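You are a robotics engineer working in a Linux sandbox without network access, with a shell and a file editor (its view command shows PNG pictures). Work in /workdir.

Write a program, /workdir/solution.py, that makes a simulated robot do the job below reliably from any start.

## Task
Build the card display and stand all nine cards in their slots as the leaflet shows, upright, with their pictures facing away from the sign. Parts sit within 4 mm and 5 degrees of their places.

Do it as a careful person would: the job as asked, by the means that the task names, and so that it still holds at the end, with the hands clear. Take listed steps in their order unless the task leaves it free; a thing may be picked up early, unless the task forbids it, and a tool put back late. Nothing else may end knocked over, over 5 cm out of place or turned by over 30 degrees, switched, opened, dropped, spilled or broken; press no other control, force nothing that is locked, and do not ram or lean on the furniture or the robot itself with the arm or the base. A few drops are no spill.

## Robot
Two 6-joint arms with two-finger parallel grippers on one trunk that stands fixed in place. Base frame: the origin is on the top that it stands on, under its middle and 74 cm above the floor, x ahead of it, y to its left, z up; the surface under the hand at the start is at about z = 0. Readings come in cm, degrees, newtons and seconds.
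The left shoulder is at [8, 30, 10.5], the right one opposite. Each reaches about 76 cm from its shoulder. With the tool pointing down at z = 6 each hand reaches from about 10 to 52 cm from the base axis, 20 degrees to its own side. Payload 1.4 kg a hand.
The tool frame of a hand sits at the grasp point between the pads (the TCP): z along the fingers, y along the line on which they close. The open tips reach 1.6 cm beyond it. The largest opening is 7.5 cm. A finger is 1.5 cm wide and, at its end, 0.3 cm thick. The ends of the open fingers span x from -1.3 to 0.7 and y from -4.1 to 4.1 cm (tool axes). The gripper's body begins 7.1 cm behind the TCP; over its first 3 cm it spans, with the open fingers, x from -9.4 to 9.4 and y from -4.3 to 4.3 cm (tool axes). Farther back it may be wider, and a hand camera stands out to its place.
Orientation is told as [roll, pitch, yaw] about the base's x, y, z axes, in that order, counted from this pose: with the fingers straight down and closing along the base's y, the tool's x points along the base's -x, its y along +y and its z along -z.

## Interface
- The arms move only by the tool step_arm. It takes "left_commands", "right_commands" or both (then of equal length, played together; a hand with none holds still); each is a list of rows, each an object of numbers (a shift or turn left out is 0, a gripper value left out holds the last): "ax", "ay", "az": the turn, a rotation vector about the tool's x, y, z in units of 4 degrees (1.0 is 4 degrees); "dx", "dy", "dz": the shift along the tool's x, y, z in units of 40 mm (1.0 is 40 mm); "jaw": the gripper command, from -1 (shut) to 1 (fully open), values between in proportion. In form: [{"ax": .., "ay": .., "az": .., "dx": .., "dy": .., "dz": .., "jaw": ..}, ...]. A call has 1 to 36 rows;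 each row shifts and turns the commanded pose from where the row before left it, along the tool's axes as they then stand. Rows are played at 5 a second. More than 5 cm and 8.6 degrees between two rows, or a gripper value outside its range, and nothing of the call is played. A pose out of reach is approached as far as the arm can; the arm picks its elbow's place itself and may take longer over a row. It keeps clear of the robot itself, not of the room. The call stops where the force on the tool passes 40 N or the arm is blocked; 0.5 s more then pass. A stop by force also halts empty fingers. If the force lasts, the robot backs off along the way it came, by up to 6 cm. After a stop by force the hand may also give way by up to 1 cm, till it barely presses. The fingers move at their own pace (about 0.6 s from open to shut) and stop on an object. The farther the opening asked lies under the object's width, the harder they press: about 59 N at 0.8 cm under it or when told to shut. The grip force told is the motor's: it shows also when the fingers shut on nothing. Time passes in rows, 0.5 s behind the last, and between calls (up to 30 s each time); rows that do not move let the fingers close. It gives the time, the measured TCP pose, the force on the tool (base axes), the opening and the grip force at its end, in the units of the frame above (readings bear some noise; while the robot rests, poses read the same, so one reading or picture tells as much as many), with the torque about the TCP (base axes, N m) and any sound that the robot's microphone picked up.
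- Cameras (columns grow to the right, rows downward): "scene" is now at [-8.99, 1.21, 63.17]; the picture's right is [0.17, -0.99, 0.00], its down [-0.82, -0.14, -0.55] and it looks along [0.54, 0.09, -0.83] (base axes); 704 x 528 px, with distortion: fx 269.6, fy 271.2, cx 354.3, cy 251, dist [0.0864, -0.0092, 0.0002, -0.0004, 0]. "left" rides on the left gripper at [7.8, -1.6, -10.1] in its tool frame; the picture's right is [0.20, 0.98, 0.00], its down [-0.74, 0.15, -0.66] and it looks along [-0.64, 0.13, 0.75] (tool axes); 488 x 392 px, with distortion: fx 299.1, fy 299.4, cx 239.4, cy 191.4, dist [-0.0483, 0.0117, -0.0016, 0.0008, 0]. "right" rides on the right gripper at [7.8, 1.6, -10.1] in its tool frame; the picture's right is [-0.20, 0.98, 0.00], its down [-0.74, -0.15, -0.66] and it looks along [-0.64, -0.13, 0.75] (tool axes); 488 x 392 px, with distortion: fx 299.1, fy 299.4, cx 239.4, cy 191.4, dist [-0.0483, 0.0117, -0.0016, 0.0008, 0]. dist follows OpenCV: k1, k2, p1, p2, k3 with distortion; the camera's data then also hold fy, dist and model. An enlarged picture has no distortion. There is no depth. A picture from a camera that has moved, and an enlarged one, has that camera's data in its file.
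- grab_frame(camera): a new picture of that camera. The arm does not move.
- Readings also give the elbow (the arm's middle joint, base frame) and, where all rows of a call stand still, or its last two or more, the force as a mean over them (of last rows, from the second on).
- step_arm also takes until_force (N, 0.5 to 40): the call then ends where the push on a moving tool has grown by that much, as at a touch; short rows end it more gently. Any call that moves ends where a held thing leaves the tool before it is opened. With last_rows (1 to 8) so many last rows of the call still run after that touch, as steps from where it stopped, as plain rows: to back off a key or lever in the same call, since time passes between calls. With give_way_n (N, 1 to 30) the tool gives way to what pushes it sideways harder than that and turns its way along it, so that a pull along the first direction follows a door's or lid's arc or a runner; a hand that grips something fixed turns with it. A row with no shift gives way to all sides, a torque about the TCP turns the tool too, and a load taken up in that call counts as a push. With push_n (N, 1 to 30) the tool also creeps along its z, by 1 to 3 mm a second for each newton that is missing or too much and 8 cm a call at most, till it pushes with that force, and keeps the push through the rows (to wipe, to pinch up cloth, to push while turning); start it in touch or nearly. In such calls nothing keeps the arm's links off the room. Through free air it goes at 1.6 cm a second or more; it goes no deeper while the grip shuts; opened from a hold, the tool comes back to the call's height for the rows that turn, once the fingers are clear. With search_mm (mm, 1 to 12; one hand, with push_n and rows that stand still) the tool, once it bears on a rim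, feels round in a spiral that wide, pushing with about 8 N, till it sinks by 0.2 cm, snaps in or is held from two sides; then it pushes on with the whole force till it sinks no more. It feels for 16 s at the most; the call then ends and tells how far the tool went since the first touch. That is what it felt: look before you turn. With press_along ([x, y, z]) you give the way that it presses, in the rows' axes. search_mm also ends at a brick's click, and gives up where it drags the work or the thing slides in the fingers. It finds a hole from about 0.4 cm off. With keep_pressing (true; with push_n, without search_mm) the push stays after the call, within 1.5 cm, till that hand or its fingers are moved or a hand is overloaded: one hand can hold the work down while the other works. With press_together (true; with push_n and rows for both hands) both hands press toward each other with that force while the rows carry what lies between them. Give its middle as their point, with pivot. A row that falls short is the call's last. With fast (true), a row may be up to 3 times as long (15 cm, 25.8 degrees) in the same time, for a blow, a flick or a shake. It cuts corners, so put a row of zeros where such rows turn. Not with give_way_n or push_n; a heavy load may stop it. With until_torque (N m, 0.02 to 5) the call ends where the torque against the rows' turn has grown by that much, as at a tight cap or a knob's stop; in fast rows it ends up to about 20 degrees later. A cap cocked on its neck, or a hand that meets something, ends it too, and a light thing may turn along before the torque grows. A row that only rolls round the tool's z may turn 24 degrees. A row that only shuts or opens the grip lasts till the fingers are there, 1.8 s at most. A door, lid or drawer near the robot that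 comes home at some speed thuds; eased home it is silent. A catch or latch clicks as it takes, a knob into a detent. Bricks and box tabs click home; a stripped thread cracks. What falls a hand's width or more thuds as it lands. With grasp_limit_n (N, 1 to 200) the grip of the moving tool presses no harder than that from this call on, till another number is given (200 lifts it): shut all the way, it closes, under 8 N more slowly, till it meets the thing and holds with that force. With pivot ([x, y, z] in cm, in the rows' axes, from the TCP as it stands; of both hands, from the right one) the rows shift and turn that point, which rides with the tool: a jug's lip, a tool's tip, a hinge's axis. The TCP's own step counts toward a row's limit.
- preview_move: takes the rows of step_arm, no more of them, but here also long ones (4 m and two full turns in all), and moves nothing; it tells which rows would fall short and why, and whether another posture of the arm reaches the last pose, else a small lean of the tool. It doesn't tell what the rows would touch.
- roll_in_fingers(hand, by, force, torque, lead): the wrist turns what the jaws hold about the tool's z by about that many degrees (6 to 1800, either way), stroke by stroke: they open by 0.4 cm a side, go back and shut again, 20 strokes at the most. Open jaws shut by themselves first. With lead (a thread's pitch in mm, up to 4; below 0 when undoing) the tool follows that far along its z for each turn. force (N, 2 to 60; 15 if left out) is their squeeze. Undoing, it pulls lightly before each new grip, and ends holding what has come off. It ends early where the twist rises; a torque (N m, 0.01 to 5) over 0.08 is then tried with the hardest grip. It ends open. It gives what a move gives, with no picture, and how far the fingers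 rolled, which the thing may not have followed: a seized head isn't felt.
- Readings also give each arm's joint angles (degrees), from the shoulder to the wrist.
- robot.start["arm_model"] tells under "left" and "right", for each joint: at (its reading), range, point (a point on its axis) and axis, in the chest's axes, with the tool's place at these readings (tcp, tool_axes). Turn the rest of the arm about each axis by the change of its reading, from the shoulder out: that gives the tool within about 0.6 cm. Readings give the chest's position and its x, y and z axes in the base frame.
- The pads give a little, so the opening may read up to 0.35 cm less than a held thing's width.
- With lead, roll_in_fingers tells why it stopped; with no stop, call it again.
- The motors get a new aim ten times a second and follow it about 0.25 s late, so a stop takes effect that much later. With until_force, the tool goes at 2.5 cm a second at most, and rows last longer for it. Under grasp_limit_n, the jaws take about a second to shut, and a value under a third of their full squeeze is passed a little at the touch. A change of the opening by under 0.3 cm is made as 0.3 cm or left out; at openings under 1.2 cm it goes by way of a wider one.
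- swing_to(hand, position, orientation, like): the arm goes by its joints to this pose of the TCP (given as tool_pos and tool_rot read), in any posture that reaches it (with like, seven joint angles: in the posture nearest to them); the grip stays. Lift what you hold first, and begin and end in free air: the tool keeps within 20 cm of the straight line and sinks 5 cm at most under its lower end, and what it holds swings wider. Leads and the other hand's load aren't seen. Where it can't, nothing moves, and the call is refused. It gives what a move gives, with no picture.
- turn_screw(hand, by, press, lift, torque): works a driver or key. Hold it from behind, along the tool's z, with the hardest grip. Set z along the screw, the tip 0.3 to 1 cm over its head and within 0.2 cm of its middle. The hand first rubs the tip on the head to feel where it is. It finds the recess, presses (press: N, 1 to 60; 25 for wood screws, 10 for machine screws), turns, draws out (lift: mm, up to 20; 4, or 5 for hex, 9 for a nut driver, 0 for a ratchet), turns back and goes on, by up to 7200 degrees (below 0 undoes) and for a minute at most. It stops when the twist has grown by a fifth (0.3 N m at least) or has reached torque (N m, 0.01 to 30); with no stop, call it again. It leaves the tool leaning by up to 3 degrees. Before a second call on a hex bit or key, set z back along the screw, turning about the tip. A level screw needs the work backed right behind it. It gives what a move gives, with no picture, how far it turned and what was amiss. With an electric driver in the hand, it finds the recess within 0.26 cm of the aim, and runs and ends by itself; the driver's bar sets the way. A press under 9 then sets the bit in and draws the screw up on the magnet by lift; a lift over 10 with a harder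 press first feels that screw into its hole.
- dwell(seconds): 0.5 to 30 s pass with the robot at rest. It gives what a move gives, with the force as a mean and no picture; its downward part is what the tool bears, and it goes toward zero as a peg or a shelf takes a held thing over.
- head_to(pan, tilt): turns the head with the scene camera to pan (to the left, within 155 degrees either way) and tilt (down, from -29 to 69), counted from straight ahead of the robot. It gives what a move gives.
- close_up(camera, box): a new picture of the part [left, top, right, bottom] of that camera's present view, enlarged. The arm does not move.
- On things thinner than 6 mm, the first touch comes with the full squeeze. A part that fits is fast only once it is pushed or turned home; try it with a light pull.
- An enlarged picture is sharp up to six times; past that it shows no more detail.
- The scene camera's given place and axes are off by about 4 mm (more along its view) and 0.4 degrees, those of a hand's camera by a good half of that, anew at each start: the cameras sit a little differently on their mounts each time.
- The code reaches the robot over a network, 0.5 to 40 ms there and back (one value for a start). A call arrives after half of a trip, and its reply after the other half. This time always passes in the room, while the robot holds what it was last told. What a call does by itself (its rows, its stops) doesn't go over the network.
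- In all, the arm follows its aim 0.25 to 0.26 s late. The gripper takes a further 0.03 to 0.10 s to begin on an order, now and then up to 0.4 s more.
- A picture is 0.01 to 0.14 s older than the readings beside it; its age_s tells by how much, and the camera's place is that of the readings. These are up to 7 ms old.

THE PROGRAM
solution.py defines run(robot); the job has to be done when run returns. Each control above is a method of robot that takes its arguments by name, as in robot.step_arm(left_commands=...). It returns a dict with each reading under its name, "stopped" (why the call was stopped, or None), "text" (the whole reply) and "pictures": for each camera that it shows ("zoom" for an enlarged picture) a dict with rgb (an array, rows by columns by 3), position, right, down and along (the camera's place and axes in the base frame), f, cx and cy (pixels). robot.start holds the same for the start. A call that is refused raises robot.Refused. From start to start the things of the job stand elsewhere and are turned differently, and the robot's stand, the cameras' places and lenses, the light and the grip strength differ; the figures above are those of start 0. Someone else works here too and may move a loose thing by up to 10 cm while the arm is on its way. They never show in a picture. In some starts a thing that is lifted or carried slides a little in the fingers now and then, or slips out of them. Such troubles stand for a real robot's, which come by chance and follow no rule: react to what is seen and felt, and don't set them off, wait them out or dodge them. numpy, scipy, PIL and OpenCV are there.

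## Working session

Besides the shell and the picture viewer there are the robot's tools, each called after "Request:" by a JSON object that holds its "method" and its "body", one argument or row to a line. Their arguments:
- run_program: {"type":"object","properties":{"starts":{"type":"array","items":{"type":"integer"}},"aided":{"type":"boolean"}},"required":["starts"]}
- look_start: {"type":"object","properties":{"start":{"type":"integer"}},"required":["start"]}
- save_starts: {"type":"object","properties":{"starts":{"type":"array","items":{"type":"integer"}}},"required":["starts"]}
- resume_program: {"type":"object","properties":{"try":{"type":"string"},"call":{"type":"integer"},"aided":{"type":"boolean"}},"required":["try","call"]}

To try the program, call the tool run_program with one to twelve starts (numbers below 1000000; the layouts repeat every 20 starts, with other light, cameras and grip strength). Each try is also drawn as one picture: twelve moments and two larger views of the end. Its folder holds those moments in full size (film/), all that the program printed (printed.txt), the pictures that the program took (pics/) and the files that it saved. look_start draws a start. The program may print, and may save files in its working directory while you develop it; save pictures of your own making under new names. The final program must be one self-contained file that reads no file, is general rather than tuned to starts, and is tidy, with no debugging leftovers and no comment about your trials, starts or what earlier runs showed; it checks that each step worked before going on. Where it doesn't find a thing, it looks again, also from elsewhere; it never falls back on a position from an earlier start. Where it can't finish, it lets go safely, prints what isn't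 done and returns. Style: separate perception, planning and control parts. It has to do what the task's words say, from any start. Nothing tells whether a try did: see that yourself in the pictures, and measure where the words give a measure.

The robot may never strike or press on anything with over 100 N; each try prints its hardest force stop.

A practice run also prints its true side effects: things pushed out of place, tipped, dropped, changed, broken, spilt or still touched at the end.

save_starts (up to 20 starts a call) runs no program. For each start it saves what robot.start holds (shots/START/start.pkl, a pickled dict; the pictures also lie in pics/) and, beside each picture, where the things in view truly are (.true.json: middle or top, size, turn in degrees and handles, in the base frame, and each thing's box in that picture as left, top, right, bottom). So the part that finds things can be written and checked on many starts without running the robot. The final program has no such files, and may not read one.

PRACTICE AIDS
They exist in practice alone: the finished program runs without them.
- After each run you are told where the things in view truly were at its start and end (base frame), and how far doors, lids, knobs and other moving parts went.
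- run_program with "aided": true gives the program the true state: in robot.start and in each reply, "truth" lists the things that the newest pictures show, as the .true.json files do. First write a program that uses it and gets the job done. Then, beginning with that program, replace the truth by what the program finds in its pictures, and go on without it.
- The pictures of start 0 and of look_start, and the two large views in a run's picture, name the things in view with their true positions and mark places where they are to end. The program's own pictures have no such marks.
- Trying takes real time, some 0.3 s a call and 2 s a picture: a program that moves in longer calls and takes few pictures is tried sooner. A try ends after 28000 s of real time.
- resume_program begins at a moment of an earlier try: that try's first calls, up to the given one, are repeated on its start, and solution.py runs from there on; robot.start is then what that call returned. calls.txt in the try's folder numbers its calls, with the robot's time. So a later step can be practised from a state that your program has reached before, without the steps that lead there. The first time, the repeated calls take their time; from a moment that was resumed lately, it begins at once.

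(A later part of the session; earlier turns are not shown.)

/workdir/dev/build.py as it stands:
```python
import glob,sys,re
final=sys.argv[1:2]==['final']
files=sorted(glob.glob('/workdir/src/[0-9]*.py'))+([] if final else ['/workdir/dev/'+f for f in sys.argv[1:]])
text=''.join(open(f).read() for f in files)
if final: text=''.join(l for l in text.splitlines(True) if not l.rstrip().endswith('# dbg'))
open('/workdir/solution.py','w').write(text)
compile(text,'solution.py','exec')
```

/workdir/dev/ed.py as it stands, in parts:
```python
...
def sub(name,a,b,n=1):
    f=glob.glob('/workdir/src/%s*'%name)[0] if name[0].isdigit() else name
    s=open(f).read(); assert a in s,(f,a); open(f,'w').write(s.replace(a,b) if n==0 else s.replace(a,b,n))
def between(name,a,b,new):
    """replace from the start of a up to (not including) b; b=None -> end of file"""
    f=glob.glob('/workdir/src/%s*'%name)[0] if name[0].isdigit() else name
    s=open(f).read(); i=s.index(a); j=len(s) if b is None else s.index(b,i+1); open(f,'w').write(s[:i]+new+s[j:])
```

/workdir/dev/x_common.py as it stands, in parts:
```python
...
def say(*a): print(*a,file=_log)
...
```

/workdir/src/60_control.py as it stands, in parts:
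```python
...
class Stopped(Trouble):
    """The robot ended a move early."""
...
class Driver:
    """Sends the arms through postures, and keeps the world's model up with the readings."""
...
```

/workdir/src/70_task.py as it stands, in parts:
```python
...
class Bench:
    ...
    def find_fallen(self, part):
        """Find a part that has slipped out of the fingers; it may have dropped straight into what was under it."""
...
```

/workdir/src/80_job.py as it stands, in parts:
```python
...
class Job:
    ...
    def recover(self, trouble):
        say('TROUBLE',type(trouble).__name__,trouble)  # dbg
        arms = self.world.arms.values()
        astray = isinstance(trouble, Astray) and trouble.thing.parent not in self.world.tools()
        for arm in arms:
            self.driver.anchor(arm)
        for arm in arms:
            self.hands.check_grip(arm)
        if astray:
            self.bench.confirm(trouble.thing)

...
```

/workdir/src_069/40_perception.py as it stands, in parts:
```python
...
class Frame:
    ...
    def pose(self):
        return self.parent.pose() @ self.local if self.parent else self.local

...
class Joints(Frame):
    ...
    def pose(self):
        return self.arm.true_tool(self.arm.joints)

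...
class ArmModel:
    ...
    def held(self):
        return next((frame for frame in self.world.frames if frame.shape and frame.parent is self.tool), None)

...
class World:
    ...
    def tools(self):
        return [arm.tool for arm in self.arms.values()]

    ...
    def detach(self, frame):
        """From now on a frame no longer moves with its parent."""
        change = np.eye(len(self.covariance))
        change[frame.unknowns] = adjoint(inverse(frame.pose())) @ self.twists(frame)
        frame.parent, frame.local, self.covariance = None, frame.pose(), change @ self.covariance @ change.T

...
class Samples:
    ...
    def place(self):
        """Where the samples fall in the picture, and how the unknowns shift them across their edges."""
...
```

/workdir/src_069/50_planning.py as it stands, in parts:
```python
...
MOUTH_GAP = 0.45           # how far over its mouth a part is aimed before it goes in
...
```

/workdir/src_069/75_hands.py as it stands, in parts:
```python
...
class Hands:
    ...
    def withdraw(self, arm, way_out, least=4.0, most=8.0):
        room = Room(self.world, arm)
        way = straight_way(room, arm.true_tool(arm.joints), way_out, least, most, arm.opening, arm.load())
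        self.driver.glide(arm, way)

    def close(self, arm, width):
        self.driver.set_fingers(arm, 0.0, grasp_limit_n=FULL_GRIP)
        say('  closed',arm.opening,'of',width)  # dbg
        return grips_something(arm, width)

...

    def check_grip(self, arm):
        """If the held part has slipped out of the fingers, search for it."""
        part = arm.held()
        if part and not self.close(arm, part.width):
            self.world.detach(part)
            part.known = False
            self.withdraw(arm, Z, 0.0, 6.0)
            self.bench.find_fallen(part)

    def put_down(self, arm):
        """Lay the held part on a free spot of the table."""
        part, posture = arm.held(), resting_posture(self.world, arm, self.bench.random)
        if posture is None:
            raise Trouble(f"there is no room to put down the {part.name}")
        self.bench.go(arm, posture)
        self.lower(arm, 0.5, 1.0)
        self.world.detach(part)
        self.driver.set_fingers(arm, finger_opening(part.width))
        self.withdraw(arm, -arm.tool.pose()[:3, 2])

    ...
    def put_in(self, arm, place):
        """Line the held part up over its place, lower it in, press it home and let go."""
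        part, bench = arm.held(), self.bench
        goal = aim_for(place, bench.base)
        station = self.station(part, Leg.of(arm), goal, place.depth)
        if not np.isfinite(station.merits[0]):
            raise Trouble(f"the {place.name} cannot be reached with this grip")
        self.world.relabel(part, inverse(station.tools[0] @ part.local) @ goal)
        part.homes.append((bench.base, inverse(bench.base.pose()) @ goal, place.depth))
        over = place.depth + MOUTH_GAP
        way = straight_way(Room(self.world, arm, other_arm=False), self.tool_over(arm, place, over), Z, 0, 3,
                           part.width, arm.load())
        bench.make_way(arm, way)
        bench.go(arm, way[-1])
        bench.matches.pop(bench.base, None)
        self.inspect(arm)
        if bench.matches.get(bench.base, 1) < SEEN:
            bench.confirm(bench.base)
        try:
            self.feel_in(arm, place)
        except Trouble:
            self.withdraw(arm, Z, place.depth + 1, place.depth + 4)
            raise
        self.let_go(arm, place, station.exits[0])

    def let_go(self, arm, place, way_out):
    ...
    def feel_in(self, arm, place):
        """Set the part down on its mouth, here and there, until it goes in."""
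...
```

```bash
cd /workdir; n=$(grep -n "sits sign" runs/071_start108/log.txt | head -1 | cut -d: -f1); m=$(grep -n "plan blue card" runs/071_start108/log.txt | head -1 | cut -d: -f1); sed -n "$n,${m}p" runs/071_start108/log.txt | grep -vE "doubt|^>|checkpoint|^TROUBLE Stopped inj" | cut -c1-150 | head -90
```

```text
  sits sign 0.83 [0.11 0.19 0.  ] [ 0.43 -0.35 -0.05]
plan yellow card -0.79 [('right', array([-1.2,  0. ,  7.3]), array([ 0.5 ,  0.  , -0.87]))]
    way 2.8 7
  [689] look right z1.0 white tray 383/0.79
  approach right yellow card way 20 moved [ 0. -0. -0.] match 0.8569365320382295
  closed 0.17 of 0.24
  [694] look right z1.0 white tray 193/0.80 yellow card 52/0.98
  in hand yellow card 0.9790322688909677 [-0.13  0.   -0.03] [-0.02 -0.57 -0.19]
    way 2.8 5
  [698] look right z1.0 base 360/0.32X white tray 23/0.18X yellow card 50/0.94
  in hand yellow card 0.9442929154634476 [-0.17 -0.   -0.13] [-0.02 -0.    0.05]
  [700] look left z1.0 base 344/0.36X white tray 418/0.61 yellow card 31/0.91
  tracked yellow card 0.63 0.39 -> 0.80 0.56 [-0.03 -0.03  1.08]
  [702] look left z1.0 base 402/0.32X white tray 124/0.87 yellow card 38/0.80
  [704] look left z1.0 base 451/0.55X white tray 137/0.56 yellow card 22/0.27X
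  [707] look left z1.0 base 300/0.67 white tray 233/0.59 yellow card 25/0.57
  [709] look right z1.4 base 434/0.15X yellow card 55/0.73
  tracked yellow card 0.44 0.14 -> 0.67 0.48 [ 0.11  0.03 -0.38]
  [710] look left z3.2 base 176/0.50X yellow card 39/0.67
  [712] look left z2.2 base 582/0.17X yellow card 56/0.80
  [714] look left z2.3 base 328/0.38X yellow card 57/0.65
  lined up yellow card 0 aim [0. 0.] [ 0.01 -0.03  1.75] [-1.  -0.4  0.1]
   sink 0.0 [-0.05  0.01  1.03] [-0.8 -0.2  0.2] [1.02 1.04]
   sink 0.0 [-0.01  0.04  0.65] [-0.9 -0.4  0.1] [0.62 0.67]
   sink 0.0 [0.02 0.07 0.51] [-0.9 -0.4 -0. ] [0.48 0.53]
   sink 4.0 [-0.02  0.07  0.44] [-0.9 -0.2 -0. ] [0.43 0.45]
  [730] look right z1.0 base 480/0.24X white tray 8/0.14X yellow card 28/0.84
  in hand yellow card 0.8444366838250842 [-0.04  0.05  0.  ] [-0.49 -0.31 -0.05]
  [731] look left z2.3 base 319/0.37X yellow card 54/0.65
   seen [0.07 0.18 0.56] [-0.6 -0.5  0.2] [0.53 0.58]
   sink 0.0 [0.09 0.19 0.54] [-0.7 -0.8  0.2] [0.5  0.59]
   sink 10.0 [-0.1   0.14  0.37] [-0.8 -0.3  0.3] [0.35 0.38]
  [735] look right z1.0 base 466/0.21X white tray 8/0.04X yellow card 27/0.91
  in hand yellow card 0.9078063148039358 [-0.01 -0.    0.01] [-0.09 -0.21  0.04]
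  [736] look left z2.3 base 316/0.40X yellow card 54/0.63
   seen [0.11 0.17 0.58] [-0.7 -0.8  0.3] [0.53 0.63]
   sink 0.0 [0.14 0.19 0.58] [-0.8 -1.   0.3] [0.53 0.64]
   sink 18.0 [-0.33  0.2   0.23] [-0.9 -0.   0.1] [0.22 0.23]
  [740] look right z1.0 base 466/0.20X white tray 7/0.11X yellow card 28/0.90
  in hand yellow card 0.8981407029288155 [-0.01 -0.    0.01] [-0.05 -0.18  0.04]
  tracked yellow card 0.63 0.44 -> 0.76 0.62 [-0.09 -0.02 -0.04]
  [741] look left z2.3 base 317/0.41X yellow card 55/0.76
  [742] look right z1.4 base 453/0.20X yellow card 32/0.94
   seen [0.08 0.14 0.55] [-0.7 -0.9  0.3] [0.5 0.6]
  lined up yellow card 1 aim [0. 0.] [0.02 0.03 1.7 ] [-0.4 -0.   0.5]
   sink 0.0 [-0.07  0.13  0.94] [-0.1  0.3  0.6] [0.96 0.93]
   sink 0.0 [-0.05  0.19  0.55] [-0.1  0.2  0.4] [0.56 0.54]
   sink 0.0 [0.01 0.18 0.47] [-0.2 -0.   0.3] [0.47 0.47]
   sink 4.0 [-0.03  0.21  0.41] [-0.2  0.1  0.3] [0.42 0.4 ]
  [753] look right z1.0 base 464/0.28X white tray 8/0.14X yellow card 27/0.95
  in hand yellow card 0.9504547604808101 [ 0.02 -0.01  0.01] [-0.06 -0.12  0.16]
  [754] look left z2.4 base 314/0.41X yellow card 55/0.62
   seen [0.07 0.18 0.52] [-0.1 -0.4  0.1] [0.5  0.54]
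INJECT right 3/4 lower<sink<press_home<feel_in<put_in<fill
  closed 0.13 of 0.24
plan yellow card -2.00 [('right', array([-1.52, -0.  ,  7.08]), array([ 0.5 ,  0.  , -0.87]))]
  [761] look right z1.0 base 386/0.33X white tray 22/0.59 yellow card 49/0.97
  in hand yellow card 0.9708556240918685 [ 0.01 -0.01  0.02] [-0.1  -0.41  0.17]
  [763] look left z1.0 base 359/0.54X white tray 266/0.68 yellow card 30/0.83
  [765] look left z1.0 base 327/0.29X white tray 173/0.40X yellow card 15/0.50X
  [767] look left z1.0 base 240/0.71 white tray 270/0.49X yellow card 24/0.77
  [769] look right z1.4 base 431/0.25X yellow card 61/0.85
  [771] look left z2.6 base 621/0.27X yellow card 81/0.62
  [773] look left z2.3 base 434/0.25X yellow card 87/0.34X
  [775] look left z2.3 base 547/0.21X yellow card 83/0.71
  lined up yellow card 0 aim [0. 0.] [0.01 0.02 1.55] [-0.3  0.2 -0. ]
   sink 0.0 [ 0.12 -0.    1.5 ] [-0.5 -0.1  0.1] [1.49 1.51]
   sink 4.0 [ 0.03 -0.05  1.45] [-0.5 -0.  -0. ] [1.45 1.45]
  lined up yellow card 1 aim [-0.02  0.03] [-0.05  0.13  1.69] [ 0.1  0.2 -0.7]
   sink 0.0 [-0.09  0.15  1.55] [-0.   0.1 -0.6] [1.56 1.55]
   sink 4.0 [-0.14  0.16  1.5 ] [-0.1  0.3 -0.6] [1.52 1.49]
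INJECT right 3/3 settle<feel_in<put_in<fill
  closed 0.13 of 0.24
plan yellow card -3.59 [('right', array([-1.53,  0.01,  7.19]), array([ 0.5 , -0.  , -0.86]))]
  [803] look right z1.0 base 390/0.30X white tray 22/0.55 yellow card 50/0.98
  in hand yellow card 0.9775772666931153 [ 0.16 -0.    0.18] [0.01 0.43 0.05]
  [805] look left z1.0 base 440/0.42X white tray 248/0.83 yellow card 28/1.00
  [807] look left z1.0 base 415/0.39X white tray 331/0.76 yellow card 35/0.89
  tracked yellow card 0.65 0.39 -> 0.86 0.69 [ 0.12  0.13 -0.26]
  [809] look left z1.0 base 278/0.65 white tray 217/0.62 yellow card 31/0.86
  tracked yellow card 0.43 0.34 -> 1.00 0.70 [-0.01 -0.11  0.16]
  [811] look right z1.5 base 441/0.19X yellow card 64/1.00
  [812] look left z3.4 base 206/0.42X yellow card 81/0.97
  [815] look left z2.2 base 514/0.12X yellow card 76/0.62
  tracked yellow card 0.60 0.42 -> 0.77 0.59 [ 0.13 -0.17  0.36]
  [817] look left z2.5 base 473/0.19X yellow card 82/0.77
  lined up yellow card 0 aim [0. 0.] [0.02 0.04 1.6 ] [-0.9  1.8 -0.4]
   sink 0.0 [0.07 0.06 1.33] [-0.8  1.7 -0.2] [1.42 1.23]
   sink 0.0 [0.16 0.1  0.99] [-0.8  1.6 -0.2] [1.08 0.9 ]
   sink 0.0 [0.23 0.12 0.64] [-0.7  1.5 -0.1] [0.73 0.56]
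```

```bash
cd /workdir; n=$(grep -n "sits back shelf" runs/071_start108/log.txt | head -1 | cut -d: -f1); m=$(grep -n "sits sign" runs/071_start108/log.txt | head -1 | cut -d: -f1); sed -n "$n,${m}p" runs/071_start108/log.txt | grep -vE "doubt|^>|checkpoint|^TROUBLE Stopped inj|   sink|in hand" | cut -c1-130 | head -110
```

```text
  sits back shelf 1.00 [-0.03  0.04  0.05] [-0.13  0.13  0.29]
plan right post -0.81 [('right', array([ 0. ,  0. , 17.5]), array([ 0.59,  0.  , -0.81]))]
plan right post -0.89 [('right', array([ 0. ,  0. , 17.5]), array([ 0.59,  0.  , -0.81]))]
  [428] look right z1.0 white tray 204/0.65
  approach right post way 20 moved [ 0.02 -0.02 -0.01] match 0.6325050840044723
  closed 1.06 of 1.2
  [434] look right z1.0 white tray 49/0.73 post 31/0.90
  [439] look right z1.0 base 97/0.97 post 30/0.67 sign 20/1.00
INJECT right 6/9 feel_in<put_in<fill
  closed 1.06 of 1.2
plan right post -0.43 [('right', array([-0.1 ,  0.05, 17.51]), array([ 0.51, -0.29, -0.81]))]
  [446] look right z1.0 base 84/0.96 post 30/0.98 sign 51/1.00
  [449] look left z2.6 base 442/0.55X white tray 45/0.67 post 57/0.90
  [450] look right z1.7 base 167/0.86 post 38/0.97 sign 31/1.00
  tracked post 0.11 0.11 -> 0.94 0.70 [ 0.13 -0.13  0.08]
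  [452] look left z2.8 base 329/0.58 white tray 108/0.58 post 59/0.94 sign 34/0.97
    way 2.8 7
  tracked white tray 0.55 0.17 -> 0.96 0.71 [ 0.24  0.11 -0.  ]
  [454] look left z3.4 base 282/0.60 white tray 53/0.96 post 63/0.88
  lined up right post 0 aim [0. 0.] [ 0.03 -0.07  3.2 ] [-0.1  0.3 -0.1]
INJECT right 1/2 relax<press_home<feel_in<put_in<fill
  closed 1.06 of 1.2
plan right post -1.18 [('right', array([-0.04, -0.03, 17.37]), array([ 0.41, -0.41, -0.81]))]
  [471] look right z1.0 base 89/0.96 post 30/0.87 sign 51/1.00
    way 2.8 7
  [475] look left z2.4 base 267/0.42X white tray 15/0.07X post 53/0.88
  [477] look left z2.6 base 301/0.63 white tray 51/0.49X post 67/0.80
  tracked post 0.55 0.44 -> 0.93 0.70 [ 0.15 -0.03 -0.21]
  [479] look left z3.1 base 329/0.69 white tray 41/0.62 post 62/0.93
  [481] look left z2.3 base 305/0.64 white tray 27/0.50X post 62/0.90
  lined up right post 0 aim [0. 0.] [-0.01  0.04  3.18] [0.1 0.1 0.3]
  [492] look right z1.0 base 180/0.93 white tray 13/0.69 post 29/1.00 sign 49/1.00
   seen [-0.03  0.11 -0.07] [0.3 0.4 0.3] [-0.07 -0.07]
  let go [-0.    0.21 -0.1 ] [0.3 0.4 0.4]
plan left post -0.81 [('right', array([ 0.,  0., 15.]), array([ 0.59,  0.  , -0.81]))]
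  [502] look right z1.0 white tray 48/0.79
  approach right post way 20 moved [-0.02 -0.02  0.01] match 0.7954545454545454
  closed 1.06 of 1.2
  [508] look right z1.0 post 30/0.97
  [512] look right z1.0 base 264/0.84 post 32/0.88 sign 70/0.96
  [515] look left z2.7 base 183/0.34X white tray 23/1.00 post 55/0.64
  [517] look left z2.9 base 362/0.83 post 56/0.86
  [518] look right z1.6 base 217/0.84 post 40/0.90 sign 91/0.87
  lined up left post 0 aim [0. 0.] [-0.01 -0.01  3.15] [-0.3 -0.5 -0.9]
INJECT right 3/4 lower<sink<feel_in<put_in<fill
INJECT right 3/15 withdraw<put_in<fill
  closed 1.06 of 1.2
plan left post -0.29 [('right', array([-0.05,  0.08, 15.25]), array([ 0.16, -0.56, -0.81]))]
    way 2.8 7
  [532] look right z1.0 base 330/0.32X post 31/0.97 sign 61/0.93
  [534] look left z1.0 base 294/0.42X white tray 291/0.62 sign 75/0.99
  [536] look left z1.0 base 321/0.45X white tray 171/0.57 post 6/0.39X sign 62/1.00
  [538] look left z1.0 base 386/0.29X white tray 267/0.55 post 11/0.91X sign 66/1.00
  [540] look left z1.0 base 421/0.35X white tray 251/0.71 post 24/0.67 sign 80/1.00
  [542] look left z1.0 base 425/0.33X white tray 307/0.66 post 7/0.71X sign 52/1.00
  [544] look left z1.0 base 510/0.42X white tray 250/0.70 post 16/0.90 sign 57/1.00
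  [546] look left z1.0 base 416/0.44X white tray 114/0.41X sign 49/1.00
  [548] look left z1.0 base 296/0.26X white tray 93/0.58 post 28/0.83 sign 75/1.00
  [550] look left z1.0 base 15/0.98 white tray 264/0.57
  [553] look left z3.3 base 298/0.26X post 64/0.63 sign 17/0.11X
  [555] look left z3.7 base 222/0.28X post 48/0.59
  [557] look left z3.6 base 230/0.29X white tray 22/0.94 post 62/0.76
  [558] look right z1.6 base 247/0.20X post 40/0.95 sign 76/0.83
  lined up left post 0 aim [0. 0.] [ 0.04 -0.03  3.32] [ 0.3  0.2 -0.5]
  [570] look right z1.0 base 355/0.35X post 30/0.87 sign 30/0.76
   seen [-0.05 -0.12 -0.21] [ 0.2  0.7 -0.7] [-0.21 -0.21]
  let go [-0.05 -0.11 -0.21] [ 0.2  0.7 -0.7]
  [578] look right z1.3 base 475/0.13X white tray 97/0.80
  [580] look right z1.3 base 467/0.29X white tray 93/0.95
  [582] look right z1.3 base 338/0.20X white tray 396/0.75
  [584] look right z1.2 base 297/0.26X white tray 127/0.71 sign 40/0.99
  [586] look right z1.2 base 349/0.32X white tray 263/0.63
  [588] look right z1.0 base 401/0.29X white tray 155/0.65
  [590] look right z1.3 base 387/0.17X white tray 247/0.76
  [592] look right z1.0 base 335/0.25X white tray 105/0.68
  [594] look right z1.0 base 417/0.32X white tray 211/0.82 sign 34/0.97
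  [596] look right z1.0 base 116/0.59 white tray 281/0.71 post 56/0.94
  sits left post 0.90 [0.16 0.02 0.2 ] [ 0.09  0.67 -0.  ]
  sits right post 0.93 [0.08 0.05 0.02] [0.08 0.19 0.  ]
plan sign -4.04 [('right', array([0. , 0. , 3.7]), array([-0.67, -0.  , -0.74])), ('left', array([6. , 0. , 2.2]), array([0.41, 0.
  [598] look right z1.0 base 105/0.51X sign 77/0.72
  approach right sign way 20 moved [-0. -0.  0.] match 0.7239423727060293
INJECT right 2/2 approach<grasp<take<fill
plan sign -4.31 [('right', array([6. , 0. , 3.7]), array([-0.81, -0.  , -0.59])), ('left', array([-6. ,  0. ,  2.2]), array([0.31,
  [603] look right z1.0 base 128/0.38X sign 75/0.77
  approach right sign way 20 moved [ 0.  0. -0.] match 0.7673477999369304
  closed 2.15 of 2.2
  [608] look right z1.0 base 83/0.61 sign 69/0.96
  [611] look right z1.0 base 453/0.28X white tray 69/0.78 sign 69/0.92
  [613] look left z1.0 base 151/0.59 sign 137/0.70
  approach left sign way 20 moved [-0.23 -0.05 -0.33] match 0.7037562805635601
  closed 2.15 of 2.2
  [621] look left z1.0 base 51/0.48X sign 80/0.63
  [627] look left z1.0 sign 82/0.86
  [629] look right z1.0 base 120/0.42X sign 75/0.82
  approach right sign way 20 moved [ 0.02 -0.24  0.08] match 0.8173101274172465
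  closed 2.15 of 2.2
  [636] look right z1.0 sign 34/0.89
  [641] look right z1.0 base 14/0.86 white tray 147/0.59 sign 44/0.80
  tracked sign 0.51 0.21 -> 0.75 0.67 [-0.4  -0.02 -0.22]
  [644] look left z1.9 base 99/0.52X sign 121/0.75
  tracked sign 0.58 0.29 -> 0.80 0.71 [0.44 0.01 0.18]
  [646] look left z1.2 base 128/0.48X sign 110/0.80
  [648] look left z1.6 base 399/0.44X white tray 6/0.10X sign 89/0.86
  [649] look left z2.6 base 445/0.33X sign 105/0.79
  lined up sign 0 aim [0. 0.] [0.   0.05 2.9 ] [0.2 0.3 0.1]
  tracked sign 0.64 0.37 -> 0.75 0.61 [-0.05  0.02  0.13]
  [660] look right z1.0 base 33/0.69 white tray 229/0.69 sign 43/0.75
   seen [ 0.52  0.05 -0.12] [ 0.6 -0.2 -0.4] [-0.16 -0.09]
  let go [-0.02  0.06 -0.09] [ 0.5  0.4 -0.5]
```

```bash
cd /workdir/dev; cat > e2.py <<'EOF'
from ed import *
between('75','    def check_grip(','    def put_down(','''    def check_grip(self, arm):
        """If the held part has slipped out of the fingers, search for it; else lift it out of what it stands in."""
        part = arm.held()
        if not self.close(arm, part.width):
            self.world.detach(part)
            part.known = False
            self.withdraw(arm, Z, 0.0, 6.0)
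            self.bench.find_fallen(part)
            return
        for holder, local, depth in part.homes:
            *aside, height = (part.pose() - (holder.pose() @ local if holder else local))[:3, 3]
            if np.hypot(*aside) < 1.5 and height < depth:
                say('  drawn out',part.name,height,depth)  # dbg
                self.withdraw(arm, Z, depth + MOUTH_GAP - height, depth + 4)

''')
sub('80','''        for arm in arms:
            self.hands.check_grip(arm)
''','''        for arm in arms:
            if arm.held():
                self.hands.check_grip(arm)
''')
sub('75','''        try:
            self.feel_in(arm, place)
        except Trouble:
            self.withdraw(arm, Z, place.depth + 1, place.depth + 4)
            raise
        self.let_go''','''        try:
            self.feel_in(arm, place)
        except Trouble:
            self.withdraw(arm, Z, place.depth + 1, place.depth + 4)
            raise
        self.let_go''')
EOF
python3 e2.py; grep -n "check_grip" ../src/*.py; grep -n "def relabel" -A12 ../src/40_perception.py; grep -n "twins\|\.turns" ../src/20_kit.py
cat > x_e.py <<'EOF'


_run=run
def run(robot):
    rnd=np.random.default_rng(int(abs(robot.start['right_tool_pos'][0])*1000)+int(time.time()))
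    send=Driver.send
    def faulty(self,arm,tools,opening,**o):
        f=sys._getframe(1); names=[]
        while f and f.f_code.co_name!='run':
            names.append(f.f_code.co_name); f=f.f_back
        names=[n for n in names if n not in ('play','g','persist','glide','follow','travel','complete','build')]
        p=0.0 if len(tools)<2 or 'get_to_know' in names else 0.3 if 'withdraw' in names else 0.02 if 'lower' in names or 'drag' in names else 0.0
        if rnd.random()<p:
            k=int(rnd.integers(1,min(len(tools),4)+1))
            send(self,arm,tools[:k],opening,**o)
            say('INJECT',arm.hand,'%d/%d'%(k,len(tools)),'<'.join(names))
            raise Stopped('injected')
        return send(self,arm,tools,opening,**o)
    Driver.send=faulty
    _run(robot)
EOF
python3 build.py x_common.py x_a.py x_e.py
```

```text
../src/75_hands.py:130:    def check_grip(self, arm):
../src/80_job.py:165:                self.hands.check_grip(arm)
210:    def relabel(self, frame, turn):
211-        """Give a symmetric thing's frame another of its equal poses."""
212-        frame.local, change = frame.local @ turn, adjoint(inverse(turn))
213-        self.covariance[frame.unknowns] = change @ self.covariance[frame.unknowns]
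214-        self.covariance[:, frame.unknowns] = self.covariance[:, frame.unknowns] @ change.T
215-
216-    def twists(self, frame):
217-        result = np.zeros((6, len(self.covariance)))
218-        for member in frame.lineage():
219-            result[:, member.unknowns] = member.twists()
220-        return result
221-
222-    def errors(self, frame, reference, where, tolerances):
30:        self.turns = pose(turn=np.outer(np.arange(symmetry) * 2 * np.pi / symmetry, Z))
43:        flips = (1, -1) if len(self.turns) <= 2 else (1,)
55:        self.twins = pose(self.middle, np.pi * np.array([0 * X, *flips])) @ pose(-self.middle)
```

Request:
{"method": "run_program", "body": {
  "starts": [108,109,110,111,112,113,114,115]
}}

```text
start 108: the program ran to its end; ended at 2152 s after 1230 calls; force stops 0; side effects: none; picture: runs/072_start108/film.png
truly, at the start (base frame, cm): display base middle [43.1, -10.7, 2.5], turned 129.0 degrees; stepped side middle [22.6, 22.3, 6.2], turned 135.0 degrees; sign post middle [10.3, 9.4, 10.5], turned 135.0 degrees; stepped side middle [19.7, 25.1, 6.2], turned 135.0 degrees; sign post middle [10.5, 15.6, 10.5], turned 135.0 degrees; display sign middle [58.7, -24.0, 2.8], turned -135.0 degrees; card shelf middle [72.3, -37.5, 1.3], turned -135.0 degrees; red tree card middle [24.7, 15.1, 5.0], turned 135.0 degrees; blue star card middle [29.1, 7.0, 5.0], turned 135.0 degrees; yellow bauble card middle [17.1, 7.5, 5.0], turned 135.0 degrees; card shelf middle [67.7, -32.9, 1.3], turned -135.0 degrees; green heart card middle [36.7, 14.6, 5.0], turned 135.0 degrees; pink snowman card middle [28.6, 18.9, 5.0], turned 135.0 degrees; purple wreath card middle [32.9, 10.8, 5.0], turned 135.0 degrees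; card shelf middle [63.0, -28.2, 1.3], turned -135.0 degrees; orange gift card middle [25.2, 3.2, 5.0], turned 135.0 degrees
truly, at the end (base frame, cm): display base middle [40.0, -11.7, 2.5], turned 61.0 degrees; stepped side middle [47.4, -2.1, 6.3], turned 61.0 degrees; sign post middle [37.5, -0.6, 12.2], turned 61.0 degrees; stepped side middle [35.6, -23.0, 6.3], turned 61.0 degrees; sign post middle [29.2, -15.4, 12.2], turned 0.0 degrees; display sign middle [33.4, -8.0, 21.9], turned 61.0 degrees; card shelf middle [37.7, -10.3, 10.8], turned -119.0 degrees; red tree card middle [41.9, -21.1, 8.7], turned 61.0 degrees; blue star card middle [45.4, -14.7, 8.7], turned 61.0 degrees; yellow bauble card middle [49.0, -8.4, 8.7], turned 61.0 degrees; card shelf middle [41.6, -12.5, 7.8], turned -119.0 degrees; green heart card middle [38.1, -18.9, 11.7], turned 61.0 degrees; pink snowman card middle [41.6, -12.4, 11.7], turned 61.0 degrees; purple wreath card middle [45.2, -6.1, 11.7], turned 61.0 degrees; card shelf middle [45.5, -14.7, 4.8], turned -119.0 degrees; orange gift card middle [34.3, -16.7, 14.7], turned 61.0 degrees
undone 0 []

start 109: the program ran to its end; ended at 2129 s after 1148 calls; force stops 0; side effects: none; picture: runs/072_start109/film.png
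truly, at the start (base frame, cm): display base middle [46.9, -6.6, 2.5], turned 58.0 degrees; stepped side middle [23.1, 22.0, 6.2], turned 138.0 degrees; sign post middle [11.5, 8.5, 10.5], turned 138.0 degrees; stepped side middle [20.2, 24.7, 6.2], turned 138.0 degrees; sign post middle [11.5, 14.7, 10.5], turned 138.0 degrees; display sign middle [62.1, -22.3, 2.8], turned -143.0 degrees; card shelf middle [73.7, -37.6, 1.3], turned -143.0 degrees; red tree card middle [25.7, 14.9, 5.0], turned 138.0 degrees; blue star card middle [30.4, 7.0, 5.0], turned 138.0 degrees; yellow bauble card middle [18.4, 6.9, 5.0], turned 138.0 degrees; card shelf middle [69.7, -32.3, 1.3], turned -143.0 degrees; green heart card middle [37.6, 15.1, 5.0], turned 138.0 degrees; pink snowman card middle [29.3, 19.0, 5.0], turned 138.0 degrees; purple wreath card middle [34.0, 11.1, 5.0], turned 138.0 degrees; card shelf middle [65.7, -27.1, 1.3], turned -143.0 degrees; orange gift card middle [26.8, 3.0, 5.0], turned 138.0 degrees
truly, at the end (base frame, cm): display base middle [41.1, -16.0, 2.5], turned 52.0 degrees; stepped side middle [35.0, -26.5, 6.3], turned 52.0 degrees; sign post middle [40.3, -4.6, 12.2], turned 38.0 degrees; stepped side middle [49.8, -7.5, 6.3], turned 52.0 degrees; sign post middle [29.8, -18.0, 12.2], turned 21.0 degrees; display sign middle [35.1, -11.2, 21.9], turned 52.0 degrees; card shelf middle [38.8, -14.2, 10.8], turned -128.0 degrees; red tree card middle [41.5, -25.6, 8.7], turned 52.0 degrees; blue star card middle [46.1, -19.8, 8.7], turned 52.0 degrees; yellow bauble card middle [50.5, -13.9, 8.7], turned 52.0 degrees; card shelf middle [42.4, -16.9, 7.8], turned -128.0 degrees; green heart card middle [37.7, -22.5, 11.7], turned 52.0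 degrees; pink snowman card middle [42.4, -16.9, 11.7], turned 52.0 degrees; purple wreath card middle [46.8, -11.0, 11.7], turned 52.0 degrees; card shelf middle [46.0, -19.8, 4.8], turned -128.0 degrees; orange gift card middle [34.4, -20.0, 14.7], turned 52.0 degrees
undone 0 []

start 110: the program ran to its end; ended at 2121 s after 1144 calls; force stops 0; side effects: none; picture: runs/072_start110/film.png
truly, at the start (base frame, cm): display base middle [42.6, -9.6, 2.5], turned 130.0 degrees; stepped side middle [22.6, 22.3, 6.2], turned 135.0 degrees; sign post middle [10.3, 9.4, 10.5], turned 135.0 degrees; stepped side middle [19.7, 25.1, 6.2], turned 135.0 degrees; sign post middle [10.5, 15.6, 10.5], turned 135.0 degrees; display sign middle [61.5, -22.4, 2.8], turned -142.0 degrees; card shelf middle [73.4, -37.5, 1.3], turned -142.0 degrees; red tree card middle [24.7, 15.1, 5.0], turned 135.0 degrees; blue star card middle [29.1, 7.0, 5.0], turned 135.0 degrees; yellow bauble card middle [17.1, 7.5, 5.0], turned 135.0 degrees; card shelf middle [69.3, -32.3, 1.3], turned -142.0 degrees; green heart card middle [36.7, 14.6, 5.0], turned 135.0 degrees; pink snowman card middle [28.6, 18.9, 5.0], turned 135.0 degrees; purple wreath card middle [32.9, 10.8, 5.0], turned 135.0 degrees; card shelf middle [65.2, -27.1, 1.3], turned -142.0 degrees; orange gift card middle [25.2, 3.2, 5.0], turned 135.0 degrees
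truly, at the end (base frame, cm): display base middle [40.3, -15.4, 2.5], turned 54.0 degrees; stepped side middle [48.7, -6.7, 6.3], turned 54.0 degrees; sign post middle [39.1, -4.1, 12.2], turned 37.0 degrees; stepped side middle [34.7, -26.2, 6.3], turned 54.0 degrees; sign post middle [29.1, -17.9, 12.2], turned 85.0 degrees; display sign middle [34.1, -10.9, 21.9], turned 54.0 degrees; card shelf middle [38.1, -13.8, 10.8], turned -126.0 degrees; blue star card middle [45.3, -19.0, 8.7], turned 54.0 degrees; yellow bauble card middle [49.7, -13.0, 8.7], turned 54.0 degrees; card shelf middle [41.8, -16.4, 7.8], turned -126.0 degrees; green heart card middle [37.6, -22.3, 11.7], turned 54.0 degrees; pink snowman card middle [41.9, -16.4, 11.7], turned 54.0 degrees; purple wreath card middle [46.2, -10.4, 11.7], turned 54.0 degrees; card shelf middle [45.4, -19.0, 4.8], turned -126.0 degrees; orange gift card middle [33.9, -19.6, 14.7], turned 55.0 degrees; teal snowflake card middle [38.0, -13.9, 14.7], turned 54.0 degrees
undone 0 []

start 111: the program ran to its end; ended at 2054 s after 1063 calls; force stops 0; side effects: none; picture: runs/072_start111/film.png
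truly, at the start (base frame, cm): display base middle [42.0, -9.8, 2.5], turned 132.0 degrees; stepped side middle [22.6, 22.3, 6.2], turned 135.0 degrees; sign post middle [10.3, 9.4, 10.5], turned 135.0 degrees; stepped side middle [19.7, 25.1, 6.2], turned 135.0 degrees; sign post middle [10.5, 15.6, 10.5], turned 135.0 degrees; display sign middle [60.1, -22.4, 2.8], turned -132.0 degrees; card shelf middle [74.4, -35.2, 1.3], turned -132.0 degrees; red tree card middle [24.7, 15.1, 5.0], turned 135.0 degrees; blue star card middle [29.1, 7.0, 5.0], turned 135.0 degrees; yellow bauble card middle [17.1, 7.5, 5.0], turned 135.0 degrees; card shelf middle [69.5, -30.8, 1.3], turned -132.0 degrees; green heart card middle [36.7, 14.6, 5.0], turned 135.0 degrees; pink snowman card middle [28.6, 18.9, 5.0], turned 135.0 degrees; purple wreath card middle [32.9, 10.8, 5.0], turned 135.0 degrees; card shelf middle [64.6, -26.4, 1.3], turned -132.0 degrees; orange gift card middle [25.2, 3.2, 5.0], turned 135.0 degrees
truly, at the end (base frame, cm): display base middle [40.5, -16.3, 2.5], turned 52.0 degrees; stepped side middle [49.3, -7.9, 6.3], turned 52.0 degrees; sign post middle [39.7, -4.9, 12.2], turned 36.0 degrees; stepped side middle [34.6, -26.8, 6.3], turned 52.0 degrees; sign post middle [29.3, -18.3, 12.2], turned 82.0 degrees; display sign middle [34.5, -11.6, 21.9], turned 52.0 degrees; card shelf middle [38.4, -14.5, 10.8], turned -128.0 degrees; red tree card middle [41.0, -25.9, 8.7], turned 51.0 degrees; blue star card middle [45.5, -20.0, 8.7], turned 51.0 degrees; yellow bauble card middle [50.0, -14.3, 8.7], turned 52.0 degrees; card shelf middle [42.0, -17.3, 7.8], turned -128.0 degrees; green heart card middle [37.4, -22.9, 11.7], turned 52.0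 degrees; pink snowman card middle [41.8, -17.1, 11.6], turned 52.0 degrees; purple wreath card middle [46.6, -11.5, 11.7], turned 52.0 degrees; card shelf middle [45.5, -20.1, 4.8], turned -128.0 degrees; orange gift card middle [34.0, -20.2, 14.7], turned 52.0 degrees
undone 0 []

start 112: the program ran to its end; ended at 2100 s after 1160 calls; force stops 0; side effects: none; picture: runs/072_start112/film.png
truly, at the start (base frame, cm): display base middle [46.7, -8.4, 2.5], turned 138.0 degrees; stepped side middle [23.1, 22.0, 6.2], turned 137.0 degrees; sign post middle [11.2, 8.7, 10.5], turned 137.0 degrees; stepped side middle [20.1, 24.8, 6.2], turned 137.0 degrees; sign post middle [11.3, 15.0, 10.5], turned 137.0 degrees; display sign middle [62.1, -22.9, 2.8], turned -136.0 degrees; card shelf middle [75.5, -36.7, 1.3], turned -136.0 degrees; red tree card middle [25.5, 15.0, 5.0], turned 137.0 degrees; blue star card middle [30.1, 7.0, 5.0], turned 137.0 degrees; yellow bauble card middle [18.1, 7.1, 5.0], turned 137.0 degrees; card shelf middle [70.9, -32.0, 1.3], turned -136.0 degrees; green heart card middle [37.5, 14.9, 5.0], turned 137.0 degrees; pink snowman card middle [29.2, 18.9, 5.0], turned 137.0 degrees; purple wreath card middle [33.8, 10.9, 5.0], turned 137.0 degrees; card shelf middle [66.3, -27.2, 1.3], turned -136.0 degrees; orange gift card middle [26.4, 3.0, 5.0], turned 137.0 degrees
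truly, at the end (base frame, cm): display base middle [40.2, -13.3, 2.5], turned 55.0 degrees; stepped side middle [48.6, -4.4, 6.3], turned 55.0 degrees; sign post middle [38.9, -2.0, 12.2], turned 39.0 degrees; stepped side middle [34.7, -24.1, 6.3], turned 55.0 degrees; sign post middle [29.1, -15.9, 12.2], turned 25.0 degrees; display sign middle [34.0, -8.9, 21.9], turned 55.0 degrees; card shelf middle [38.0, -11.6, 10.8], turned -125.0 degrees; red tree card middle [41.3, -22.8, 8.7], turned 55.0 degrees; blue star card middle [45.5, -16.8, 8.7], turned 55.0 degrees; yellow bauble card middle [49.5, -10.8, 8.7], turned 55.0 degrees; card shelf middle [41.7, -14.2, 7.8], turned -125.0 degrees; green heart card middle [37.6, -20.1, 11.7], turned 55.0 degrees; pink snowman card middle [41.8, -14.2, 11.7], turned 55.0 degrees; purple wreath card middle [46.0, -8.2, 11.7], turned 54.0 degrees; card shelf middle [45.4, -16.8, 4.8], turned -125.0 degrees; orange gift card middle [33.7, -17.7, 14.7], turned 55.0 degrees
undone 0 []

start 113: the program ran to its end; ended at 2007 s after 1130 calls; force stops 0; side effects: none; picture: runs/072_start113/film.png
truly, at the start (base frame, cm): display base middle [46.1, -8.3, 2.5], turned -155.0 degrees; stepped side middle [24.2, 21.9, 6.2], turned 134.0 degrees; sign post middle [11.7, 9.2, 10.5], turned 134.0 degrees; stepped side middle [21.4, 24.7, 6.2], turned 134.0 degrees; sign post middle [12.1, 15.4, 10.5], turned 134.0 degrees; display sign middle [62.2, -22.3, 2.8], turned -140.0 degrees; card shelf middle [74.7, -36.9, 1.3], turned -140.0 degrees; red tree card middle [26.3, 14.7, 5.0], turned 134.0 degrees; blue star card middle [30.5, 6.5, 5.0], turned 134.0 degrees; yellow bauble card middle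 [18.5, 7.2, 5.0], turned 134.0 degrees; card shelf middle [70.4, -31.9, 1.3], turned -140.0 degrees; green heart card middle [38.2, 14.0, 5.0], turned 134.0 degrees; pink snowman card middle [30.2, 18.4, 5.0], turned 134.0 degrees; purple wreath card middle [34.3, 10.2, 5.0], turned 134.0 degrees; card shelf middle [66.1, -26.9, 1.3], turned -140.0 degrees; orange gift card middle [26.6, 2.7, 5.0], turned 134.0 degrees
truly, at the end (base frame, cm): display base middle [40.7, -14.3, 2.5], turned 55.0 degrees; stepped side middle [49.0, -5.4, 6.3], turned 55.0 degrees; sign post middle [39.2, -3.0, 12.2], turned 98.0 degrees; stepped side middle [35.3, -25.2, 6.3], turned 55.0 degrees; sign post middle [29.6, -17.0, 12.2], turned 23.0 degrees; display sign middle [34.4, -10.0, 21.9], turned 55.0 degrees; card shelf middle [38.5, -12.7, 10.8], turned -124.0 degrees; red tree card middle [41.9, -23.8, 8.7], turned 56.0 degrees; blue star card middle [45.9, -17.9, 8.7], turned 56.0 degrees; yellow bauble card middle [50.1, -11.8, 8.7], turned 56.0 degrees; card shelf middle [42.2, -15.2, 7.8], turned -124.0 degrees; green heart card middle [38.2, -21.2, 11.7], turned 56.0 degrees; pink snowman card middle [42.2, -15.2, 11.7], turned 56.0 degrees; purple wreath card middle [46.4, -9.2, 11.7], turned 56.0 degrees; card shelf middle [45.9, -17.8, 4.8], turned -124.0 degrees; orange gift card middle [34.4, -18.6, 14.7], turned 56.0 degrees
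undone 0 []

start 114: the program ran to its end; ended at 2202 s after 1215 calls; force stops 0; side effects: none; picture: runs/072_start114/film.png
truly, at the start (base frame, cm): display base middle [44.6, -7.1, 2.5], turned 138.0 degrees; stepped side middle [22.6, 22.3, 6.2], turned 135.0 degrees; sign post middle [10.3, 9.4, 10.5], turned 135.0 degrees; stepped side middle [19.7, 25.1, 6.2], turned 135.0 degrees; sign post middle [10.5, 15.6, 10.5], turned 135.0 degrees; display sign middle [60.8, -21.4, 2.8], turned -135.0 degrees; card shelf middle [74.5, -35.0, 1.3], turned -135.0 degrees; red tree card middle [24.7, 15.1, 5.0], turned 135.0 degrees; blue star card middle [29.1, 7.0, 5.0], turned 135.0 degrees; yellow bauble card middle [17.1, 7.5, 5.0], turned 135.0 degrees; card shelf middle [69.8, -30.3, 1.3], turned -135.0 degrees; green heart card middle [36.7, 14.6, 5.0], turned 135.0 degrees; pink snowman card middle [28.6, 18.9, 5.0], turned 135.0 degrees; purple wreath card middle [32.9, 10.8, 5.0], turned 135.0 degrees; card shelf middle [65.1, -25.7, 1.3], turned -135.0 degrees; orange gift card middle [25.2, 3.2, 5.0], turned 135.0 degrees
truly, at the end (base frame, cm): display base middle [40.8, -15.9, 2.5], turned 53.0 degrees; stepped side middle [34.9, -26.5, 6.3], turned 53.0 degrees; sign post middle [39.9, -4.5, 12.2], turned 24.0 degrees; stepped side middle [49.4, -7.4, 6.3], turned 53.0 degrees; sign post middle [29.6, -18.0, 12.2], turned -9.0 degrees; display sign middle [34.7, -11.3, 21.9], turned 53.0 degrees; card shelf middle [38.6, -14.1, 10.8], turned -127.0 degrees; red tree card middle [41.4, -25.4, 8.7], turned 53.0 degrees; blue star card middle [45.7, -19.6, 8.7], turned 53.0 degrees; yellow bauble card middle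 [50.1, -13.8, 8.7], turned 53.0 degrees; card shelf middle [42.2, -16.9, 7.8], turned -127.0 degrees; green heart card middle [37.8, -22.9, 11.7], turned 53.0 degrees; pink snowman card middle [42.2, -16.9, 11.7], turned 53.0 degrees; purple wreath card middle [46.6, -11.0, 11.7], turned 54.0 degrees; card shelf middle [45.7, -19.6, 4.8], turned 53.0 degrees; orange gift card middle [34.1, -19.9, 14.7], turned 53.0 degrees
undone 0 []

start 115: the program ran to its end; ended at 2030 s after 1065 calls; force stops 0; side effects: none; picture: runs/072_start115/film.png
truly, at the start (base frame, cm): display base middle [43.2, -10.4, 2.5], turned 127.0 degrees; stepped side middle [22.6, 22.3, 6.2], turned 135.0 degrees; sign post middle [10.3, 9.4, 10.5], turned 135.0 degrees; stepped side middle [19.7, 25.1, 6.2], turned 135.0 degrees; sign post middle [10.5, 15.6, 10.5], turned 135.0 degrees; display sign middle [61.4, -24.2, 2.8], turned -137.0 degrees; card shelf middle [74.5, -38.2, 1.3], turned -137.0 degrees; red tree card middle [24.7, 15.1, 5.0], turned 135.0 degrees; blue star card middle [29.1, 7.0, 5.0], turned 135.0 degrees; yellow bauble card middle [17.1, 7.5, 5.0], turned 135.0 degrees; card shelf middle [70.0, -33.4, 1.3], turned -137.0 degrees; green heart card middle [36.7, 14.6, 5.0], turned 135.0 degrees; pink snowman card middle [28.6, 18.9, 5.0], turned 135.0 degrees; purple wreath card middle [32.9, 10.8, 5.0], turned 135.0 degrees; card shelf middle [65.5, -28.6, 1.3], turned -137.0 degrees; orange gift card middle [25.2, 3.2, 5.0], turned 135.0 degrees
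truly, at the end (base frame, cm): display base middle [40.9, -16.0, 2.5], turned 53.0 degrees; stepped side middle [49.5, -7.5, 6.3], turned 53.0 degrees; sign post middle [40.0, -4.7, 12.2], turned 38.0 degrees; stepped side middle [35.0, -26.6, 6.3], turned 53.0 degrees; sign post middle [29.7, -18.2, 12.2], turned 86.0 degrees; display sign middle [34.8, -11.4, 21.9], turned 53.0 degrees; card shelf middle [38.7, -14.4, 10.8], turned -127.0 degrees; red tree card middle [41.4, -25.4, 8.7], turned 53.0 degrees; blue star card middle [45.9, -19.6, 8.7], turned 53.0 degrees; yellow bauble card middle [50.3, -13.8, 8.7], turned 53.0 degrees; card shelf middle [42.3, -17.0, 7.8], turned -127.0 degrees; green heart card middle [37.7, -22.6, 11.7], turned 53.0 degrees; pink snowman card middle [42.3, -17.0, 11.7], turned 53.0 degrees; purple wreath card middle [46.7, -11.1, 11.7], turned 53.0 degrees; card shelf middle [45.8, -19.7, 4.8], turned -127.0 degrees; orange gift card middle [34.4, -20.1, 14.7], turned 53.0 degrees
undone 0 []
```

```bash
cd /workdir; for s in 108 109 110 111 112 113 114 115; do echo -n "$s:$(grep -c INJECT runs/072_start$s/log.txt)/$(grep -c 'drawn out' runs/072_start$s/log.txt) "; done; echo; grep -hE "^TROUBLE|^found|^!!|^reseat" runs/072_start*/log.txt | grep -v injected | cut -c1-140; rm -rf src_072; cp -r src src_072; cd dev; python3 build.py x_common.py x_a.py; df -h /workdir | tail -1
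```

```text
108:24/2 109:24/7 110:24/6 111:16/4 112:25/3 113:14/2 114:20/6 115:19/2 
TROUBLE Astray the base is not where it should be
TROUBLE Astray the shelf is not where it should be
TROUBLE Astray the shelf is not where it should be
found shelf [ 72.31 -34.55   0.33] [0.   0.01 1.  ] 0.0 was [ 73.82 -37.5    0.3 ] 0.9643228748902918
TROUBLE Astray the shelf is not where it should be
found shelf [ 72.06 -34.42   0.27] [-0.    0.02  1.  ] 0.0 was [ 73.39 -37.55   0.32] 0.9823529411764705
!! anchor swing_to was refused: it found no way there; nothing moved
!! anchor swing_to was refused: it found no way there; nothing moved
TROUBLE Astray the shelf is not where it should be
found shelf [ 68.78 -32.06   0.32] [0.   0.02 1.  ] 0.0 was [ 69.9  -33.66   0.31] 0.936908676339093
TROUBLE Astray the shelf is not where it should be
found shelf [ 72.8  -36.01   0.32] [-0.    0.02  1.  ] 0.0 was [ 74.34 -38.52   0.29] 0.9077753766494638
/dev/vda        252G   27G   55G  34% /
```

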